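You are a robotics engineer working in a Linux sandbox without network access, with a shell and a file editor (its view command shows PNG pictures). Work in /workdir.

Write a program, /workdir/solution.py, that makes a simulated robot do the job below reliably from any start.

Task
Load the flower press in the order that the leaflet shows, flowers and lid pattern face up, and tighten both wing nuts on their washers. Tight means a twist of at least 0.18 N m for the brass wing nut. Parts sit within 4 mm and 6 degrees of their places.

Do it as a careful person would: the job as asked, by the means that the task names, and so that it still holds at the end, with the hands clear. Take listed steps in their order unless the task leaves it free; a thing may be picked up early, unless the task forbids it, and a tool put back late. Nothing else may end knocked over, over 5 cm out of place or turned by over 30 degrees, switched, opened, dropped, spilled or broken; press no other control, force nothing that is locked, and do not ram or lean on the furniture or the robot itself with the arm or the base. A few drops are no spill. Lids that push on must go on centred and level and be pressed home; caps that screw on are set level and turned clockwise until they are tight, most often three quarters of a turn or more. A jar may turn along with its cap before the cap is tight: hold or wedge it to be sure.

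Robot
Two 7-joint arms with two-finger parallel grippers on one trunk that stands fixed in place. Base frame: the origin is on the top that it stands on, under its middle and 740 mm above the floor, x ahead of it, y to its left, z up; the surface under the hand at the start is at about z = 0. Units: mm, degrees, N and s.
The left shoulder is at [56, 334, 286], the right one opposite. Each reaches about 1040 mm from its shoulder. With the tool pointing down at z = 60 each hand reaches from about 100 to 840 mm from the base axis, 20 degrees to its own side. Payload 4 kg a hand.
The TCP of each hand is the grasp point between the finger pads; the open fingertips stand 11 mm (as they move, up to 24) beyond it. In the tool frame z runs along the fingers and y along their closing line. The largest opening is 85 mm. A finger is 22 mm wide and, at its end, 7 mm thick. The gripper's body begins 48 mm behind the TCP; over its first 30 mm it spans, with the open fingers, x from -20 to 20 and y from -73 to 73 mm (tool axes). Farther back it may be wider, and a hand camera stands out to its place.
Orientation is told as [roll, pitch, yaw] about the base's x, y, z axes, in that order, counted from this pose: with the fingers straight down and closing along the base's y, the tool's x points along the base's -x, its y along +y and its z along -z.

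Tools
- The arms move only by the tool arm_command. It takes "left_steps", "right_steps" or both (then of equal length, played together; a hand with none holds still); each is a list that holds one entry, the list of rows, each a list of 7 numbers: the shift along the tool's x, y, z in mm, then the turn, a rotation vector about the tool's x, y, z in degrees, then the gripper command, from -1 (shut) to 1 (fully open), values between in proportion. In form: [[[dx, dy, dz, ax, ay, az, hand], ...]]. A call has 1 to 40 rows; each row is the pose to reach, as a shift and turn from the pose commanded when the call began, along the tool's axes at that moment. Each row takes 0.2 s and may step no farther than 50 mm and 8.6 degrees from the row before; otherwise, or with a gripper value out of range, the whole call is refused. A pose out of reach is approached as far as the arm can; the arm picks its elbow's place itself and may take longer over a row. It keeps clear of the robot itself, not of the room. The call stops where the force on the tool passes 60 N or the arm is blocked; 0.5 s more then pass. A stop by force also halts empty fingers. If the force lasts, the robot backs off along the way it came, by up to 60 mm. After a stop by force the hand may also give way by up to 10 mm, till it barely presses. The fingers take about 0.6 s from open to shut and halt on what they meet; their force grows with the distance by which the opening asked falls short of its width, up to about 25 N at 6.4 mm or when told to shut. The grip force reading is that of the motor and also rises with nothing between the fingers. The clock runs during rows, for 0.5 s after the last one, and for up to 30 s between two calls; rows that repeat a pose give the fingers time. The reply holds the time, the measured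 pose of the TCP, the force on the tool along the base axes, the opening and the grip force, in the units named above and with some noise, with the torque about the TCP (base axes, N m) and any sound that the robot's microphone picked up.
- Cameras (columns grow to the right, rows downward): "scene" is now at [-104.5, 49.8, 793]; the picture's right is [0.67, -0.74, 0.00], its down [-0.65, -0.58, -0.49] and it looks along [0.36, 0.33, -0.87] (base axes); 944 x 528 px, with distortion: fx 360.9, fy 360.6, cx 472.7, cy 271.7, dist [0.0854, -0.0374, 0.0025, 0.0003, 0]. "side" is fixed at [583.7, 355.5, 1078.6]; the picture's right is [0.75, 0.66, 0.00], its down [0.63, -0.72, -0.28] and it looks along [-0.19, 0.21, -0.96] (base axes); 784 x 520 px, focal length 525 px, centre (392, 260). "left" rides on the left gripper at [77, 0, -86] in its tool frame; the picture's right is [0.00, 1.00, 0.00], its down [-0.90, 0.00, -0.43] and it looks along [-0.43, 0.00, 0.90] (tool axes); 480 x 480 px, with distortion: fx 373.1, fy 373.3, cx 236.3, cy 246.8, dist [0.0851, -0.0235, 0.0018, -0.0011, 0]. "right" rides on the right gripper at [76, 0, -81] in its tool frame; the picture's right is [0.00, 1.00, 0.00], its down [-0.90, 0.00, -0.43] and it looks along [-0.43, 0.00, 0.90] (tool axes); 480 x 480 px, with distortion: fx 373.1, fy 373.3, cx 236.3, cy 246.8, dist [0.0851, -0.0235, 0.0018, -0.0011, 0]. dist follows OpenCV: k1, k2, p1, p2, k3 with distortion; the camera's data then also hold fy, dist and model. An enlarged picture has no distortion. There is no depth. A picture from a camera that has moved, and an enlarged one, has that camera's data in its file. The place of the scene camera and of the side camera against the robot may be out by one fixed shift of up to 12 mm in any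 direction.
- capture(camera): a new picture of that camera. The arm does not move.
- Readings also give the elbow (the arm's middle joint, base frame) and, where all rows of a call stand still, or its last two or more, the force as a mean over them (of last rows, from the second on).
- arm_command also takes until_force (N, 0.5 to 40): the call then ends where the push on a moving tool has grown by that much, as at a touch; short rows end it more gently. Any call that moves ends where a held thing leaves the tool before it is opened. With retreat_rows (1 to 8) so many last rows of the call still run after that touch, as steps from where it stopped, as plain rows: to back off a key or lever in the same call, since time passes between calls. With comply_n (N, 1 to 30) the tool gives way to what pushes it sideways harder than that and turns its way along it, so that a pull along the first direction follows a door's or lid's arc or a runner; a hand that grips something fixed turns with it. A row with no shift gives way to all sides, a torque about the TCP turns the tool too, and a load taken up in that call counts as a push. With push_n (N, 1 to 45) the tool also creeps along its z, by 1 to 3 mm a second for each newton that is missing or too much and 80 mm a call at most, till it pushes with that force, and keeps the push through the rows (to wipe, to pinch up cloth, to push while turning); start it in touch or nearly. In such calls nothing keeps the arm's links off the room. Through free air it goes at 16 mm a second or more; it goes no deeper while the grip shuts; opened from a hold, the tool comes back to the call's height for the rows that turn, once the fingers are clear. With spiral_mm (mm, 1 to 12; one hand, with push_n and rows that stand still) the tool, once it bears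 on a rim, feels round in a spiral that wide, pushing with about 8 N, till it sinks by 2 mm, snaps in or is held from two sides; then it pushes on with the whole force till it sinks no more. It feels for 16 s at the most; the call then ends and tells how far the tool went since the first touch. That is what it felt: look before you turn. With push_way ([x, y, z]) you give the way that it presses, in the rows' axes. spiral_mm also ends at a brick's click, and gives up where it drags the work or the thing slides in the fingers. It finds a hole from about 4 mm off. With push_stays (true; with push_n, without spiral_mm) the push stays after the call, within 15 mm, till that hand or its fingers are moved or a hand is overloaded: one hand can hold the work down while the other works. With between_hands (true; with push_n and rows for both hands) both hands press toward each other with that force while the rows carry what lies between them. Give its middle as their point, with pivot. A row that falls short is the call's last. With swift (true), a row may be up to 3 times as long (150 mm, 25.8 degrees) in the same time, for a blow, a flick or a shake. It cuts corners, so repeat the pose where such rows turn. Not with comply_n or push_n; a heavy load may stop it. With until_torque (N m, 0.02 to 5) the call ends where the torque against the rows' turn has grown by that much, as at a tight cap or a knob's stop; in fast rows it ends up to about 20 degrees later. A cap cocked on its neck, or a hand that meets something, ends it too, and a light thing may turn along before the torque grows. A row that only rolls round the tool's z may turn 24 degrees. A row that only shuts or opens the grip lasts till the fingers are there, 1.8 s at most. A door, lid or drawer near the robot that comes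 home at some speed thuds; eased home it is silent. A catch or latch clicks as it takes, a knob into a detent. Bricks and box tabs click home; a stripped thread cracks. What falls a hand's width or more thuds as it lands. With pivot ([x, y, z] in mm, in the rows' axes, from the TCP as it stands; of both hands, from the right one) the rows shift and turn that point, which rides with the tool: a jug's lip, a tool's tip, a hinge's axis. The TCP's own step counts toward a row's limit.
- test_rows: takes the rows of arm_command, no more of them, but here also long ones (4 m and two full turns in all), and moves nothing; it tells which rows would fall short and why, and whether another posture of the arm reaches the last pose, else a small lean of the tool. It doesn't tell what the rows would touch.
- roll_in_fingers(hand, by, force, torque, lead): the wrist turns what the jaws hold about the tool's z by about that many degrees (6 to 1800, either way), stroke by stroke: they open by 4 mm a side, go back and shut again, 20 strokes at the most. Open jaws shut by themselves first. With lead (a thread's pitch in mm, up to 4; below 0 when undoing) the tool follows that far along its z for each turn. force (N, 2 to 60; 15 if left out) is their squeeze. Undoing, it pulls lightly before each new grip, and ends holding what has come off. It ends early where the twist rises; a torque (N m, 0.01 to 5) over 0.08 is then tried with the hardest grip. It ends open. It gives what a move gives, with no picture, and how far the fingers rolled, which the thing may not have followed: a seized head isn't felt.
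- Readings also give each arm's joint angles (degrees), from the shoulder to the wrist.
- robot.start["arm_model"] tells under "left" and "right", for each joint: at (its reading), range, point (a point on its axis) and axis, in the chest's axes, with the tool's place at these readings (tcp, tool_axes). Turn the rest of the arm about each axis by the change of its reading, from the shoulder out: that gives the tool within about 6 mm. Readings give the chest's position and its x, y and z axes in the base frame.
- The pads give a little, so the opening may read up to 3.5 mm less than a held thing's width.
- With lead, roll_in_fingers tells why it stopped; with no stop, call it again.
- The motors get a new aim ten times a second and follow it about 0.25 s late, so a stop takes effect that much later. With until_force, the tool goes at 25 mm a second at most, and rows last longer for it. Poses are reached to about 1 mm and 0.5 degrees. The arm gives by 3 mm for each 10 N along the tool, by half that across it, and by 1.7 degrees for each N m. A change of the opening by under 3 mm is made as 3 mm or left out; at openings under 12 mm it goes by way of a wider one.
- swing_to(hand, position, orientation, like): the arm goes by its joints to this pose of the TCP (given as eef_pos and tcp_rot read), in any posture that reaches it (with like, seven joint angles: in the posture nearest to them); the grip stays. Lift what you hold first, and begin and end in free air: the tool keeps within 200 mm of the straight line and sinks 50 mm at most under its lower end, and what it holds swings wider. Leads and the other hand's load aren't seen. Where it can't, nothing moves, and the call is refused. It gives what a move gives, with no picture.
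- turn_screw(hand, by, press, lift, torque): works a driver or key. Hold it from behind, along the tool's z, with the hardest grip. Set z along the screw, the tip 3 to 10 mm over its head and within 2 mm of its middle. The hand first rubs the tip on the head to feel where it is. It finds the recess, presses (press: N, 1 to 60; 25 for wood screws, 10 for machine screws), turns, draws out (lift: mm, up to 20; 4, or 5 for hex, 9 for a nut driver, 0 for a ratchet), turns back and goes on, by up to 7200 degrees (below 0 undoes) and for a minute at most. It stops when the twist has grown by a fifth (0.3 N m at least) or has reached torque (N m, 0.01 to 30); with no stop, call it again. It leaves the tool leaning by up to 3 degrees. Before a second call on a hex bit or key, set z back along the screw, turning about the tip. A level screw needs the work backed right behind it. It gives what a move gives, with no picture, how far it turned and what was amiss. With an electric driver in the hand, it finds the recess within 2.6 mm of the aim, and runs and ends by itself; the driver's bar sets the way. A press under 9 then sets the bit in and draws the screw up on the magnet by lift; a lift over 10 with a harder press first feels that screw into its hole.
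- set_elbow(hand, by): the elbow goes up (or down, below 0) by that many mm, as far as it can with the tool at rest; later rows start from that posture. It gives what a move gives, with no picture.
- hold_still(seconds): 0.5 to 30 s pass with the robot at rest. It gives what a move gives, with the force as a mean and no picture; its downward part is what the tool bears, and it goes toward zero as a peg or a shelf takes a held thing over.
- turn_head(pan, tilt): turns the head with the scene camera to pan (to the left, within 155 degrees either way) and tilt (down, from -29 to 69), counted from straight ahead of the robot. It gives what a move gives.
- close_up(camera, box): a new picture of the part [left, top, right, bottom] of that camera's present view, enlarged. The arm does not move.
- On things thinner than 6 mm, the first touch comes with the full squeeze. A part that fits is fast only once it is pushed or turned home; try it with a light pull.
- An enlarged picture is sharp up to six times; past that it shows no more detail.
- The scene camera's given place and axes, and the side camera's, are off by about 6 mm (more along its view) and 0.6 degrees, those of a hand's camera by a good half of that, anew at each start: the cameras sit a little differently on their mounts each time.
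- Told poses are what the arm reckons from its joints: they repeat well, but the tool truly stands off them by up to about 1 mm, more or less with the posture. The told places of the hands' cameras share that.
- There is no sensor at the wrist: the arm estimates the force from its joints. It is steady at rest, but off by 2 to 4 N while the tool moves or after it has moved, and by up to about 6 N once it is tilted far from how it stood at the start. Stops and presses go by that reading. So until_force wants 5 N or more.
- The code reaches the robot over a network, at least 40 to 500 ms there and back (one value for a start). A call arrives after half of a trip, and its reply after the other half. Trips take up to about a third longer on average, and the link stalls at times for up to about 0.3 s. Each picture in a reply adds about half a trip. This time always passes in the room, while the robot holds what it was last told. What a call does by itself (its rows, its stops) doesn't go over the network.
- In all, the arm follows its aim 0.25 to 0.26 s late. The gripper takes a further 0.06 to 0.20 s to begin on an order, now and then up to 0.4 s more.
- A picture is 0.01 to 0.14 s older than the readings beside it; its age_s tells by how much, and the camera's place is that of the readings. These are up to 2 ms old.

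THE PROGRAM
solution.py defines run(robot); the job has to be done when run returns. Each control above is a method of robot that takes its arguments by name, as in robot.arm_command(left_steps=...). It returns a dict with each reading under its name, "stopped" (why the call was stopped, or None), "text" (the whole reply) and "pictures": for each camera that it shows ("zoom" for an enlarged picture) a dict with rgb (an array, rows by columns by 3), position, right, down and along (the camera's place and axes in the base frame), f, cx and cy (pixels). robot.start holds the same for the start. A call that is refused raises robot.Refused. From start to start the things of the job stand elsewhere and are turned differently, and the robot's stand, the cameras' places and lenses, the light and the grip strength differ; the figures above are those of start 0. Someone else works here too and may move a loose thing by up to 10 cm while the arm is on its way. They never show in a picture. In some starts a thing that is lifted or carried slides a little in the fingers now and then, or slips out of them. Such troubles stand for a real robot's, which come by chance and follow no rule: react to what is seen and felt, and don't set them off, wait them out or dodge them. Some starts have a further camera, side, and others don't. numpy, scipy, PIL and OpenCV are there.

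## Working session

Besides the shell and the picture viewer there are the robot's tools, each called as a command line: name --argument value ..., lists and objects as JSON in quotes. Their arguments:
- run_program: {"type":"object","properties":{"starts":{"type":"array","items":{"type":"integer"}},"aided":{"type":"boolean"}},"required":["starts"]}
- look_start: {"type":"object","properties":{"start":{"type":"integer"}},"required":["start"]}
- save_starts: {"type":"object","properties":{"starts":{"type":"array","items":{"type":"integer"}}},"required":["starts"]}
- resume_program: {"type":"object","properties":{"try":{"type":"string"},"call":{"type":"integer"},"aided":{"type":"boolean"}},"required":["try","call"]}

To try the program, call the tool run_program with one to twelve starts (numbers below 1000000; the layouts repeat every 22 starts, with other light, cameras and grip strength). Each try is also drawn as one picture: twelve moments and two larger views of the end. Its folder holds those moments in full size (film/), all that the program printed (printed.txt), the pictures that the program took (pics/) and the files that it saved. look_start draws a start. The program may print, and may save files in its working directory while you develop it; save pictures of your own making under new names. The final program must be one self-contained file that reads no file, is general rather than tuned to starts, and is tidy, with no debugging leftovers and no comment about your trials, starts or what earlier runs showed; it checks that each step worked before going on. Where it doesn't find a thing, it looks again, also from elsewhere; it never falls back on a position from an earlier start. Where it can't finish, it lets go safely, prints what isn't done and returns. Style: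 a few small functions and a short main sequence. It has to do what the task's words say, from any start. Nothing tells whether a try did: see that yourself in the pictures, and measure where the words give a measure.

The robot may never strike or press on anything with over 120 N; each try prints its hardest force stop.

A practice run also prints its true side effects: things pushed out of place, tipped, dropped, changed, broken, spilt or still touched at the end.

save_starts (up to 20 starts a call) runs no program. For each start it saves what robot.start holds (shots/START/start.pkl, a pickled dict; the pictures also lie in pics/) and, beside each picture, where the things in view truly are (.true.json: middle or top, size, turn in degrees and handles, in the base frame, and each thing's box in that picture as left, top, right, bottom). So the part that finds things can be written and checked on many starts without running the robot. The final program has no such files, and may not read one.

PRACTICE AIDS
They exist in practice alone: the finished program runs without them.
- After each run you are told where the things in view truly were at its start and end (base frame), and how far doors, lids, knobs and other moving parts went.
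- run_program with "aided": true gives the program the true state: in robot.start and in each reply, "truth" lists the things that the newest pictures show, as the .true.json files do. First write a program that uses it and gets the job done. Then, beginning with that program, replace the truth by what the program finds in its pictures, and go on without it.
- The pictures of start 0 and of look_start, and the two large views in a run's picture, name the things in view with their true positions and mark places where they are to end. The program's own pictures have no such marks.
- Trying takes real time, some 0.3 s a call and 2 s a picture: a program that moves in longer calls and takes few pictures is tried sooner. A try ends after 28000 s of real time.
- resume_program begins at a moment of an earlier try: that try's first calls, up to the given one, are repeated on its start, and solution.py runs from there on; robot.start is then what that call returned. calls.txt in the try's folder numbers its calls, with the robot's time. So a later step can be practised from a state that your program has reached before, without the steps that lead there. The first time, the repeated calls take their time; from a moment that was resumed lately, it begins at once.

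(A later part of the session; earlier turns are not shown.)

resume_program --try "054_start13" --call 135

```text
start 13: the program ran to its end; ended at 434 s after 92 calls; force stops 0; side effects: none; picture: runs/055_start13/film.png
truly, at the start (base frame, mm): flower press base middle [403.0, 606.0, 33.0], turned 44.0 degrees; corrugated card layer middle [632.0, 664.0, 14.0], turned -174.0 degrees; blue daisy blotter middle [173.0, 513.0, 14.0], turned -177.0 degrees; corrugated card layer middle [168.0, 595.0, 14.0], turned -177.0 degrees; cream fern blotter middle [641.0, 582.0, 14.0], turned -174.0 degrees; corrugated card layer middle [649.0, 499.0, 14.0], turned -174.0 degrees; pink viola blotter middle [163.0, 678.0, 14.0], turned -177.0 degrees; corrugated card layer middle [178.0, 430.0, 14.0], turned -177.0 degrees; wooden press lid middle [657.0, 416.0, 17.0], turned -174.0 degrees; steel washer middle [466.0, 397.0, 16.0], turned -176.0 degrees; steel washer middle [416.0, 394.0, 16.0], turned -176.0 degrees; brass wing nut middle [475.0, 491.0, 6.0], turned -55.0 degrees; brass wing nut middle [517.0, 559.0, 6.0], turned 90.0 degrees; flower press leaflet middle [401.0, 232.0, 133.0], turned -178.0 degrees; pink mailer left front ear middle [-117.0, 654.0, 2.0], turned to -0.0 degrees (shut 90.0, open 0.0); white tray middle [580.0, -35.0, 12.0], turned 0.0 degrees
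truly, at the end (base frame, mm): 
truly, parts that move: pink mailer left front ear turns from 90 (shut) to 0 (open) degrees: -0 at the start, -0 to -0 on the way, -0 at the end; pink mailer left inner wall turns from 90 (shut) to 0 (open) degrees: 0 at the start, 0 to 0 on the way, 0 at the end
Trying again: the daisy layer lay face down.
```

```bash
cd /workdir; r=$(ls -d runs/055*); cut -c1-200 $r/log.txt
```

```text
fallen [ 1.62 48.51 11.15] ypr[ -0.31   0.2  -23.57] s0.00/0.00 0.82 1 2
cramp 11.7 0 False
room [-12.94 -48.3    0.  ] 37 0 45
278s on bolt [444.7 659.5  80. ] [-152.7   -0.1    0. ] err [-0.01  0.07  0.12] gap 5.6 F [-0.5  0.7  2. ] T [-0.01 -0.02  0.31] q [-47  42 -10  92   8  48   6]  
282s dragged [455.  610.4  80. ] [-152.8    0.     0. ] err [-0.38 -0.19  0.12] gap 5.2 F [-2.5  0.3  1. ] T [0.07 0.04 0.13] q [-41  39  -9  96   8  45   1]  
bolts [390.33 577.18  -0.52] ypr[27.42  0.    0.  ] s0.00/0.00 [0.0, np.float64(0.9)] 145.74
top [383.86 593.47  20.02] ypr[13.7  0.   0. ] s0.58/1.00
  board card [383.6  594.88  20.36] ypr[11.99 -0.43  2.38] s0.99/1.00 0.68 False
  board card [329.42 745.12  24.84] ypr[-0.1  -0.   -0.18] s0.88/0.95 0.21 False
  board plain [358.64 668.12   3.37] ypr[25.11  0.65 -1.  ] s0.94/1.00 0.33 False
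bolts [383.68 594.64  -0.17] ypr[12.38  0.    0.  ] s0.00/0.00 [np.float64(0.9), np.float64(0.92)] 145.85
fallen [-8.8  76.7   3.94] ypr[12.56  0.19 -0.9 ] s0.00/0.00 0.97 1 2
cramp 3.2 0 False
layer daisy [358.46 668.17   3.35] ypr[24.88 -0.15 -0.38] s0.98/1.00 plain (0, 180, 0)
329s at grip [358.5 668.4  18.2] [-155.3    0.3   -0.1] err [-0.56  0.55 -0.16] gap 68.0 F [ 0.8 -1.4  1.6] T [0.16 0.36 0.08] q [-56  44 -11 105  15  32  11]  
331s gripped [359.8 668.5  20.6] [-154.9    0.2   -0.2] err [0.74 0.65 2.24] gap 54.0 F [-2.3 -0.7  2.4] T [ 0.03 -0.31  0.06] q [-56  43 -11 105  14  33  10]  
held [ 1.11 -0.1   0.32] ypr[ 0.03 -0.05 -0.01] 0.99 0.55 54.0 6 0 0
bolts [383.87 594.75   0.45] ypr[12.45  0.    0.  ] s0.00/0.00 [np.float64(0.86), np.float64(0.86)] 146.56
turn over [-7.52 20.67 23.4 ] ypr[110.   0.   0.] s0.00/0.00 [ 15.05 -41.35  84.21] ypr[110. -60. 180.] s0.00/0.00 [80.02  0.   10.02] ypr[180. -52. 180.] s0.00/0.00 12.0 12.0
342s across [371.7 614.2  40.7] [-57.5   0.1  -0.2] err [-0.37  0.57 -0.09] gap 54.0 F [-0.8 -0.6  2.1] T [ 0.16 -0.01  0.23] q [-37  38   8 111  -9  32 -72]  
358s at grip [329.5 680.5  34.3] [122.3  52.3  -0.2] err [-0.    0.01 -0.15] gap 68.0 F [-0.7 -0.9  1.7] T [0.1  0.32 0.36] q [-83  65 -13  77 -25  78 146]  
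360s gripped [329.5 680.7  34.3] [122.3  52.2  -0.2] err [-0.    0.21 -0.15] gap 54.0 F [-0.7 -0.9  1.7] T [0.1  0.3  0.35] q [-83  65 -13  77 -25  78 146]  
375s stands [381.5 598.5 148.4] [-58.  -67.7   0.3] err [ 0.14 -0.21 -0.56] gap 54.0 F [-2.2 -0.9  2.6] T [0.18 0.15 0.69] q [-66  57  11  87 -51  98 -22]  
TROUBLE the daisy layer lay face down 375.9 None
fallen [ 0.02  1.06 24.17] ypr[109.27   0.1   -0.94] s0.00/0.00 0.95 1 2
cramp 3.7 0 False
layer daisy [383.85 595.9   23.75] ypr[121.77  -0.47  -0.4 ] s0.97/1.00 daisy (6, 180, 0)
408s at grip [385.  593.8  39.7] [-58.3   6.    0.2] err [-0.09 -0.1  -0.21] gap 68.0 F [-0.1 -2.7  3.4] T [0.44 0.04 0.31] q [-26  38  13 112  -3  30 -83]  
410s gripped [385.7 594.5  41.4] [-58.4   6.   -0.1] err [0.61 0.6  1.49] gap 54.0 F [ 0.8 -1.5  5.1] T [0.01 0.21 0.13] q [-26  38  13 112  -3  30 -83]  
held [ 0.25 -0.61 -0.47] ypr[ 0.11 -0.18 -0.23] 0.98 0.52 54.0 6 0 0
bolts [383.84 594.81   0.32] ypr[12.49  0.    0.  ] s0.00/0.00 [np.float64(0.83), np.float64(0.87)] 145.88
held [ 0.07 -0.02 -0.03] ypr[-0.04  0.01  0.13] 0.98 0.52 54.0 6 0 0
425s entered [381.6 594.5  76.5] [-167.8    6.     0.2] err [ 0.36  0.64 -0.09] gap 54.0 F [-1.4 -2.2  1.2] T [ 0.1  -0.07  0.14] q [-54  32 -17 115  13  29  17]  
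held [-0.04 -0.05  0.04] ypr[0.01 0.03 0.33] 0.98 0.52 54.0 6 0 0
through [ 0.14  0.26 58.07] ypr[-0.1   0.01  0.03]
tip [ 0.16 -0.09  0.  ] 0.83
428s down [381.  594.1  42.5] [-167.8    6.     0.2] err [-0.21  0.44 -0.36] gap 54.0 F [-2.2 -0.8  3. ] T [0.22 0.01 0.26] q [-52  36 -15 117  14  23  16]  
bolts [384.   594.84   0.22] ypr[12.47  0.    0.  ] s0.00/0.00 [np.float64(0.86), np.float64(0.83)] 145.9
ON? daisy daisy False
DONE 433.3
```

resume_program --try "054_start0" --call 125

```text
start 0: the program ran to its end; ended at 435 s after 116 calls; force stops 0; side effects: none; picture: runs/056_start0/film.png
truly, at the start (base frame, mm): flower press base middle [422.0, 599.0, 33.0], turned 111.0 degrees; corrugated card layer middle [643.0, 649.0, 14.0], turned -176.0 degrees; blue daisy blotter middle [179.0, 503.0, 14.0], turned 175.0 degrees; corrugated card layer middle [185.0, 586.0, 14.0], turned 175.0 degrees; cream fern blotter middle [648.0, 566.0, 14.0], turned -176.0 degrees; corrugated card layer middle [653.0, 483.0, 14.0], turned -176.0 degrees; pink viola blotter middle [192.0, 669.0, 14.0], turned 175.0 degrees; corrugated card layer middle [172.0, 421.0, 14.0], turned 175.0 degrees; wooden press lid middle [658.0, 400.0, 17.0], turned -176.0 degrees; steel washer middle [457.0, 402.0, 16.0], turned 170.0 degrees; steel washer middle [408.0, 411.0, 16.0], turned 170.0 degrees; brass wing nut middle [350.0, 379.0, 6.0], turned -67.0 degrees; brass wing nut middle [342.0, 650.0, 6.0], turned 93.0 degrees; flower press leaflet middle [451.0, 209.0, 133.0], turned 173.0 degrees; ribbed drying rack middle [182.0, 545.0, 6.0], turned 175.0 degrees; white tray middle [580.0, -35.0, 12.0], turned 0.0 degrees
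truly, at the end (base frame, mm): flower press base middle [382.0, 541.0, 33.0], turned 109.0 degrees; corrugated card layer middle [643.0, 649.0, 14.0], turned -176.0 degrees; blue daisy blotter middle [381.0, 541.0, 22.0], turned -72.0 degrees; corrugated card layer middle [185.0, 586.0, 14.0], turned 175.0 degrees; cream fern blotter middle [646.0, 566.0, 14.0], turned -177.0 degrees; corrugated card layer middle [382.0, 542.0, 18.0], turned -71.0 degrees; pink viola blotter middle [192.0, 669.0, 14.0], turned 175.0 degrees; corrugated card layer middle [172.0, 421.0, 14.0], turned 175.0 degrees; wooden press lid middle [659.0, 400.0, 17.0], turned -177.0 degrees; steel washer middle [457.0, 402.0, 16.0], turned 170.0 degrees; steel washer middle [408.0, 411.0, 16.0], turned 170.0 degrees; brass wing nut middle [350.0, 379.0, 6.0], turned -67.0 degrees; brass wing nut middle [342.0, 650.0, 6.0], turned 93.0 degrees; hardware block middle [433.0, 407.0, 8.0], turned 170.0 degrees; ribbed drying rack middle [182.0, 545.0, 6.0], turned 175.0 degrees; flower press leaflet middle [451.0, 209.0, 133.0], turned 173.0 degrees
Trying again: the daisy layer lay face down.
```

resume_program --try "054_start9" --call 133

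```text
start 9: the program ran to its end; ended at 646 s after 172 calls; force stops 0; side effects: none; picture: runs/057_start9/film.png
truly, at the start (base frame, mm): flower press base middle [585.0, -569.0, 33.0], turned 52.0 degrees; corrugated card layer middle [709.0, -804.0, 14.0], turned 92.0 degrees; blue daisy blotter middle [536.0, -344.0, 14.0], turned 89.0 degrees; corrugated card layer middle [619.0, -345.0, 14.0], turned 89.0 degrees; cream fern blotter middle [626.0, -807.0, 14.0], turned 92.0 degrees; corrugated card layer middle [543.0, -810.0, 14.0], turned 92.0 degrees; pink viola blotter middle [702.0, -346.0, 14.0], turned 89.0 degrees; corrugated card layer middle [453.0, -342.0, 14.0], turned 89.0 degrees; wooden press lid middle [460.0, -813.0, 17.0], turned 92.0 degrees; steel washer middle [452.0, -597.0, 16.0], turned 95.0 degrees; steel washer middle [447.0, -547.0, 16.0], turned 95.0 degrees; brass wing nut middle [456.0, -644.0, 17.0], turned 95.0 degrees; brass wing nut middle [762.0, -382.0, 6.0], turned 18.0 degrees; pink mailer left lid wing middle [452.0, -26.0, 2.0], turned to 0.0 degrees (shut 90.0, open 0.0); pink mailer left back ear middle [536.0, -33.0, 2.0], turned to 0.0 degrees (shut 90.0, open 0.0); pink mailer lid middle [452.0, 80.0, 2.0], turned to -0.0 degrees (shut 90.0, open 0.0)
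truly, at the end (base frame, mm): flower press base middle [535.0, -506.0, 33.0], turned 75.0 degrees; corrugated card layer middle [534.0, -506.0, 18.0], turned -105.0 degrees; blue daisy blotter middle [590.0, -533.0, 14.0], turned 58.0 degrees; corrugated card layer middle [619.0, -345.0, 14.0], turned 89.0 degrees; cream fern blotter middle [626.0, -807.0, 14.0], turned 92.0 degrees; corrugated card layer middle [543.0, -810.0, 14.0], turned 92.0 degrees; pink viola blotter middle [702.0, -346.0, 14.0], turned 89.0 degrees; corrugated card layer middle [453.0, -342.0, 14.0], turned 89.0 degrees; wooden press lid middle [460.0, -813.0, 17.0], turned 92.0 degrees; steel washer middle [452.0, -597.0, 16.0], turned 95.0 degrees; steel washer middle [447.0, -547.0, 16.0], turned 95.0 degrees; brass wing nut middle [456.0, -644.0, 17.0], turned 95.0 degrees; brass wing nut middle [762.0, -382.0, 6.0], turned 18.0 degrees; hardware block middle [450.0, -572.0, 8.0], turned 95.0 degrees; ribbed drying rack middle [578.0, -344.0, 6.0], turned 89.0 degrees; flower press leaflet middle [265.0, -463.0, 133.0], turned 78.0 degrees
truly, parts that move: pink mailer left lid wing turns from 90 (shut) to 0 (open) degrees: 0 at the start, 0 to 0 on the way, 0 at the end; pink mailer left back ear turns from 90 (shut) to 0 (open) degrees: 0 at the start, 0 to 0 on the way, 0 at the end; pink mailer lid turns from 90 (shut) to 0 (open) degrees: -0 at the start, -0 to -0 on the way, -0 at the end
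Trying again: the arm cannot turn the layer over here.
Trying again: the arm cannot turn the layer over here.
Trying again: the arm cannot turn the layer over here.
Trying again: the arm cannot turn the layer over here.
Trying again: the arm cannot turn the layer over here.
```

resume_program --try "054_start20" --call 143

```text
start 20: the program ran to its end; ended at 735 s after 200 calls; force stops 0; side effects: none; picture: runs/058_start20/film.png
truly, at the start (base frame, mm): flower press base middle [430.0, 541.0, 33.0], turned -60.0 degrees; corrugated card layer middle [654.0, 613.0, 14.0], turned 175.0 degrees; blue daisy blotter middle [202.0, 479.0, 14.0], turned -177.0 degrees; corrugated card layer middle [199.0, 562.0, 14.0], turned -177.0 degrees; cream fern blotter middle [647.0, 530.0, 14.0], turned 175.0 degrees; corrugated card layer middle [641.0, 448.0, 14.0], turned 175.0 degrees; pink viola blotter middle [195.0, 645.0, 14.0], turned -177.0 degrees; corrugated card layer middle [206.0, 396.0, 14.0], turned -177.0 degrees; wooden press lid middle [634.0, 365.0, 17.0], turned 175.0 degrees; steel washer middle [441.0, 381.0, 16.0], turned -179.0 degrees; steel washer middle [391.0, 380.0, 16.0], turned -179.0 degrees; brass wing nut middle [401.0, 673.0, 6.0], turned -141.0 degrees; brass wing nut middle [531.0, 617.0, 6.0], turned -96.0 degrees; flower press leaflet middle [540.0, 216.0, 133.0], turned -180.0 degrees; white tray middle [580.0, -35.0, 12.0], turned 0.0 degrees; hardware block middle [416.0, 380.0, 8.0], turned -179.0 degrees
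truly, at the end (base frame, mm): flower press base middle [364.0, 517.0, 33.0], turned -60.0 degrees; corrugated card layer middle [654.0, 613.0, 14.0], turned 175.0 degrees; blue daisy blotter middle [343.0, 518.0, 22.0], turned -10.0 degrees; corrugated card layer middle [206.0, 562.0, 14.0], turned -177.0 degrees; cream fern blotter middle [647.0, 530.0, 14.0], turned 175.0 degrees; corrugated card layer middle [365.0, 518.0, 18.0], turned -60.0 degrees; pink viola blotter middle [195.0, 643.0, 14.0], turned -178.0 degrees; corrugated card layer middle [205.0, 394.0, 14.0], turned -178.0 degrees; wooden press lid middle [634.0, 365.0, 17.0], turned 175.0 degrees; steel washer middle [441.0, 381.0, 16.0], turned -179.0 degrees; steel washer middle [391.0, 380.0, 16.0], turned -179.0 degrees; brass wing nut middle [401.0, 673.0, 6.0], turned -142.0 degrees; brass wing nut middle [531.0, 617.0, 6.0], turned -96.0 degrees; ribbed drying rack middle [200.0, 518.0, 6.0], turned -178.0 degrees; hardware block middle [416.0, 380.0, 8.0], turned -179.0 degrees; wax melt box middle [15.0, 430.0, 9.0], turned -96.0 degrees
Trying again: row 1 steps farther than a row can; nothing moved.
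Trying again: row 1 steps farther than a row can; nothing moved.
Trying again: row 1 steps farther than a row can; nothing moved.
Trying again: row 1 steps farther than a row can; nothing moved.
Trying again: row 1 steps farther than a row can; nothing moved.
```

resume_program --try "054_start3" --call 434

```text
start 3: the program ran to its end; ended at 1204 s after 67 calls; force stops 0; side effects: none; picture: runs/059_start3/film.png
truly, at the start (base frame, mm): flower press base middle [432.0, 474.0, 33.0], turned -175.0 degrees; corrugated card layer middle [641.0, 669.0, 14.0], turned -175.0 degrees; blue daisy blotter middle [173.0, 494.0, 14.0], turned -179.0 degrees; corrugated card layer middle [171.0, 577.0, 14.0], turned -179.0 degrees; cream fern blotter middle [648.0, 586.0, 14.0], turned -175.0 degrees; corrugated card layer middle [655.0, 503.0, 14.0], turned -175.0 degrees; pink viola blotter middle [170.0, 660.0, 14.0], turned -179.0 degrees; corrugated card layer middle [175.0, 411.0, 14.0], turned -179.0 degrees; wooden press lid middle [662.0, 421.0, 17.0], turned -175.0 degrees; steel washer middle [445.0, 402.0, 16.0], turned -180.0 degrees; steel washer middle [395.0, 402.0, 16.0], turned -180.0 degrees; brass wing nut middle [339.0, 628.0, 6.0], turned 121.0 degrees; brass wing nut middle [406.0, 374.0, 8.0], turned -178.0 degrees; flower press leaflet middle [484.0, 226.0, 133.0], turned 175.0 degrees; pressing block middle [290.0, -200.0, 18.0], turned 20.0 degrees; white tray middle [580.0, -35.0, 12.0], turned 0.0 degrees
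truly, at the end (base frame, mm): flower press base middle [433.0, 472.0, 33.0], turned -175.0 degrees; corrugated card layer middle [432.0, 473.0, 25.0], turned 4.0 degrees; blue daisy blotter middle [433.0, 472.0, 21.0], turned -176.0 degrees; corrugated card layer middle [433.0, 474.0, 33.0], turned -175.0 degrees; cream fern blotter middle [433.0, 473.0, 29.0], turned 5.0 degrees; corrugated card layer middle [433.0, 472.0, 18.0], turned -175.0 degrees; pink viola blotter middle [432.0, 473.0, 37.0], turned -175.0 degrees; corrugated card layer middle [175.0, 411.0, 14.0], turned -179.0 degrees; wooden press lid middle [662.0, 421.0, 17.0], turned -175.0 degrees; steel washer middle [445.0, 401.0, 16.0], turned 180.0 degrees; steel washer middle [395.0, 402.0, 16.0], turned 180.0 degrees; brass wing nut middle [339.0, 628.0, 6.0], turned 121.0 degrees; brass wing nut middle [406.0, 374.0, 8.0], turned -179.0 degrees; hardware block middle [420.0, 402.0, 8.0], turned 180.0 degrees; flower press leaflet middle [484.0, 226.0, 133.0], turned 175.0 degrees; ribbed drying rack middle [651.0, 545.0, 6.0], turned -175.0 degrees
truly, parts that move: pink mailer left inner wall turns from 90 (shut) to 0 (open) degrees: 0 at the start, 0 to 0 on the way, 0 at the end; pink mailer left wall top turns from 90 (shut) to 0 (open) degrees: 0 at the start, 0 to 0 on the way, 0 at the end
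Trying again: the viola layer lay face down.
```

```bash
cd /workdir; for r in runs/05[6-9]*; do echo == $r; grep -E "^fallen|DONE|FAILED|TROUBLE|lay down|^turn|^room|^shove|^layer|across|stands|touched|ON\?" $r/log.txt | cut -c1-190; done
```

```text
== runs/056_start0
fallen [ -0.95 -50.08  14.13] ypr[ 0.86 -0.75 22.9 ] s0.00/0.00 0.94 1 2
room [12.94 48.3   0.  ] 36 0 45
fallen [ 10.22 -78.82   0.93] ypr[14.51 -0.91  0.78] s0.00/0.00 0.94 1 2
room [ 0. 50.  0.] 35 4 54
fallen [ -25.2  -103.67    1.53] ypr[-2.75 -0.89  1.04] s0.00/0.00 0.94 1 2
layer daisy [487.36 550.82   3.48] ypr[106.    -0.32  -0.03] s0.97/1.00 plain (0, 180, 0)
turn over [-14.14 -16.85  23.4 ] ypr[-130.    0.    0.] s0.00/0.00 [-28.28 -33.71  84.21] ypr[ 50. -60. 180.] s0.00/0.00 [78.37  0.   11.87] ypr[180. -45. 180.] s0.00/0.00 1.4859364161090411
346s across [403.3 533.   40.7] [158.6  -0.1  -0.1] err [-0.07  0.07  0.14] gap 54.0 F [ 0.9  0.7 -0.1] T [-0.08  0.09  0.1 ] q [-30  36   0 115   0  29  52]  
371s stands [376.7 542.9 146.1] [-21.2 -74.9  -0.2] err [-0.21 -0.46 -0.08] gap 54.0 F [ 2.7  1.7 -1.2] T [-0.01  0.1  -0.14] q [-84  53  -1 129 -76  74   2]  
TROUBLE the daisy layer lay face down 372.2 None
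fallen [-13.38  -4.59  22.6 ] ypr[55.56 -0.04  0.74] s0.00/0.00 0.96 1 2
layer daisy [390.71 529.57  23.94] ypr[164.24  -0.4    0.17] s0.99/1.00 daisy (0, 180, 0)
ON? daisy daisy False
DONE 434.1
== runs/057_start9
fallen [  0.01 -49.18  13.8 ] ypr[ 0.46  0.26 22.63] s0.00/0.00 0.95 1 2
room [25.  43.3  0. ] 33 0 40
fallen [-30.55 -69.55   2.22] ypr[-13.87   0.61   0.45] s0.00/0.00 1.0 1 2
room [ 9.06 33.81  0.  ] 32 1 36
fallen [-21.49 -94.91   2.26] ypr[-2.65  0.33 -0.06] s0.00/0.00 1.0 1 2
layer daisy [ 621.86 -549.87    2.78] ypr[73.04  0.17  0.08] s1.00/1.00 plain (0, 180, 0)
turn over [ 14.14 -16.85  23.4 ] ypr[-50.   0.   0.] s0.00/0.00 [-39.09  46.58  91.69] ypr[ -50.  -72. -180.] s0.00/0.00 [78.37  0.   11.87] ypr[180. -45. 180.] s0.00/0.00 -31.31578100082112
TROUBLE the arm cannot turn the layer over here 393.2 None
fallen [-21.44 -94.71   1.59] ypr[-2.82 -0.11  0.62] s0.00/0.00 1.0 1 2
layer daisy [ 621.58 -550.13    2.79] ypr[72.87  0.08 -0.15] s1.00/1.00 plain (0, 180, 0)
turn over [ 14.14 -16.85  23.4 ] ypr[-50.   0.   0.] s0.00/0.00 [-39.09  46.58  91.69] ypr[ -50.  -72. -180.] s0.00/0.00 [78.37  0.   11.87] ypr[180. -45. 180.] s0.00/0.00 -31.30923645594976
TROUBLE the arm cannot turn the layer over here 451.5 None
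fallen [-21.71 -95.25   1.53] ypr[-2.62 -0.35  0.5 ] s0.00/0.00 0.99 1 2
layer daisy [ 621.96 -550.15    2.64] ypr[73.05  0.2   0.16] s1.00/1.00 plain (0, 180, 0)
turn over [ 14.14 -16.85  23.4 ] ypr[-50.   0.   0.] s0.00/0.00 [-39.09  46.58  91.69] ypr[-50. -72. 180.] s0.00/0.00 [78.37  0.   11.87] ypr[180. -45. 180.] s0.00/0.00 -31.327175562377988 -
TROUBLE the arm cannot turn the layer over here 510.2 None
fallen [-13.71 -60.87  14.23] ypr[-16.96   3.27  10.22] s0.00/0.00 0.94 1 2
layer daisy [ 591.22 -534.83   15.92] ypr[58.79  4.25 12.99] s0.99/0.75 plain (6, 0, 40)
turn over [14.14 16.85 23.4 ] ypr[50.  0.  0.] s0.00/0.00 [-39.09  46.58  91.69] ypr[-50. -72. 180.] s0.00/0.00 [78.37  0.   11.87] ypr[180. -45. 180.] s0.00/0.00 -32.06210043281175 -19.2490
TROUBLE the arm cannot turn the layer over here 565.1 None
fallen [-14.1  -60.95  14.51] ypr[-17.15   3.69  10.06] s0.00/0.00 0.96 1 2
layer daisy [ 591.43 -535.26   15.64] ypr[58.48  4.06 13.04] s0.98/0.75 plain (6, 0, 40)
turn over [ 14.14 -16.85  23.4 ] ypr[-50.   0.   0.] s0.00/0.00 [-39.09  46.58  91.69] ypr[-50. -72. 180.] s0.00/0.00 [78.37  0.   11.87] ypr[180. -45. 180.] s0.00/0.00 -31.48030269787978 -1
TROUBLE the arm cannot turn the layer over here 628.4 None
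FAILED 645.0
== runs/058_start20
fallen [-3.57 42.56 21.04] ypr[-3.84 -0.52 -5.33] s0.00/0.00 0.97 1 2
layer daisy [328.74 492.65  22.2 ] ypr[116.57   0.01  -5.15] s1.00/1.00 plain (12, 0, 0)
turn over [14.14 16.85 23.4 ] ypr[50.  0.  0.] s0.00/0.00 [-39.09  46.58  91.69] ypr[-50. -72. 180.] s0.00/0.00 [81.61  0.    7.66] ypr[180. -60. 180.] s0.00/0.00 6.120684840002246 12.0
320s across [347.3 519.8  42.2] [-9.8 12.4  0.8] err [-0.05  0.01  1.19] gap 54.0 F [ 0.1 -2.2  5.3] T [ 0.23  0.1  -0.09] q [ -10   38   23  117   -9   37 -133]  
TROUBLE row 1 steps farther than a row can; nothing moved 341.6 None
fallen [14.34 15.98 24.7 ] ypr[-129.68   -0.86    0.46] s0.00/0.00 0.97 1 2
layer daisy [342.67 520.09  23.49] ypr[-9.43  0.36  0.14] s1.00/1.00 plain (6, 0, 0)
turn over [14.14 16.85 23.4 ] ypr[50.  0.  0.] s0.00/0.00 [-39.09  46.58  91.69] ypr[ -50.  -72. -180.] s0.00/0.00 [81.61  0.    7.66] ypr[180. -60. 180.] s0.00/0.00 6.106564236629472 12.0
416s across [344.8 520.   41.6] [-9.7  5.9 -0.1] err [-0.59 -0.08  0.25] gap 54.0 F [-0.1 -1.3 -0.8] T [ 0.18 -0.09  0.04] q [ -22   34   12  122   -6   29 -133]  
TROUBLE row 1 steps farther than a row can; nothing moved 437.2 None
fallen [14.3  16.2  22.88] ypr[50.08  0.16  0.68] s0.00/0.00 0.97 1 2
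layer daisy [342.3  519.89  23.32] ypr[170.45  -0.22   0.14] s0.99/1.00 plain (6, 180, 0)
turn over [14.14 16.85 23.4 ] ypr[50.  0.  0.] s0.00/0.00 [-39.09  46.58  91.69] ypr[ -50.  -72. -180.] s0.00/0.00 [81.61  0.    7.66] ypr[180. -60. 180.] s0.00/0.00 5.936307336048557 12.0
512s across [346.2 520.   41.6] [-10.    5.9  -0.3] err [0.02 0.11 0.13] gap 54.0 F [-0.5 -1.2  1.1] T [ 0.16 -0.09  0.  ] q [ -21   34   13  121   -7   30 -132]  
TROUBLE row 1 steps farther than a row can; nothing moved 532.4 None
fallen [13.76 15.68 22.71] ypr[49.71  0.05  0.6 ] s0.00/0.00 0.96 1 2
layer daisy [342.91 519.86  23.49] ypr[170.11  -0.18   0.18] s0.99/1.00 plain (6, 180, 0)
turn over [14.14 16.85 23.4 ] ypr[50.  0.  0.] s0.00/0.00 [-39.09  46.58  91.69] ypr[ -50.  -72. -180.] s0.00/0.00 [81.61  0.    7.66] ypr[180. -60. 180.] s0.00/0.00 5.970703371569339 12.0
607s across [345.2 520.1  41.5] [-9.6  6.   0.1] err [-0.12  0.31  0.11] gap 54.0 F [ 0.4 -2.5 -0.2] T [0.35 0.11 0.07] q [ -21   34   12  122   -6   29 -133]  
TROUBLE row 1 steps farther than a row can; nothing moved 627.6 None
fallen [14.7  15.81 23.41] ypr[49.99  0.35  0.16] s0.00/0.00 0.96 1 2
layer daisy [342.58 520.73  23.34] ypr[170.4   -0.45  -0.01] s1.00/1.00 plain (6, 180, 0)
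turn over [14.14 16.85 23.4 ] ypr[50.  0.  0.] s0.00/0.00 [-39.09  46.58  91.69] ypr[ -50.  -72. -180.] s0.00/0.00 [81.61  0.    7.66] ypr[180. -60. 180.] s0.00/0.00 6.088780246365861 12.0
702s across [344.7 520.6  41.7] [-9.7  5.9  0.2] err [0.04 0.45 0.16] gap 54.0 F [ 0.6 -1.3  0.5] T [0.19 0.09 0.03] q [ -22   34   12  122   -6   29 -133]  
TROUBLE row 1 steps farther than a row can; nothing moved 723.0 None
FAILED 734.7
== runs/059_start3
fallen [ -0.98 -40.72  31.33] ypr[-0.52  0.37 22.79] s0.00/0.00 0.91 1 2
layer viola [434.98 430.7   31.94] ypr[ 3.89  0.2  25.4 ] s0.98/0.88 plain (0, 180, -20)
turn over [-7.52 20.67 38.2 ] ypr[110.   0.   0.] s0.00/0.00 [ 15.05 -41.35  84.21] ypr[110. -60. 180.] s0.00/0.00 [80.02  0.   10.02] ypr[180. -52. 180.] s0.00/0.00 12.0 12.0
1111s across [431.7 475.7  55.5] [-65.7  -0.1   0.4] err [0. 0. 0.] gap 54.0 F [1.3 0.5 2. ] T [0.   0.25 0.17] q [ -4  35  25 116 -26  34 -68] stopped in row 5 (left hand): the force on the
1141s stands [430.6 476.7 153.3] [-65.5 -68.6  -0. ] err [0. 0. 0.] gap 54.0 F [-0.1  0.5 -2.3] T [-0.37 -0.34  0.35] q [-52  52  10 100 -54  91 -19] stopped in row 5 (left hand): the force 
TROUBLE the viola layer lay face down 1142.3 None
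fallen [ -0.11 -19.46  39.04] ypr[113.09   0.15  -0.4 ] s0.00/0.00 1.0 2 2
layer viola [434.2  453.15  38.79] ypr[117.63  -0.32  -0.5 ] s1.00/1.00 viola (0, 180, 0)
ON? viola viola False
DONE 1202.5
```

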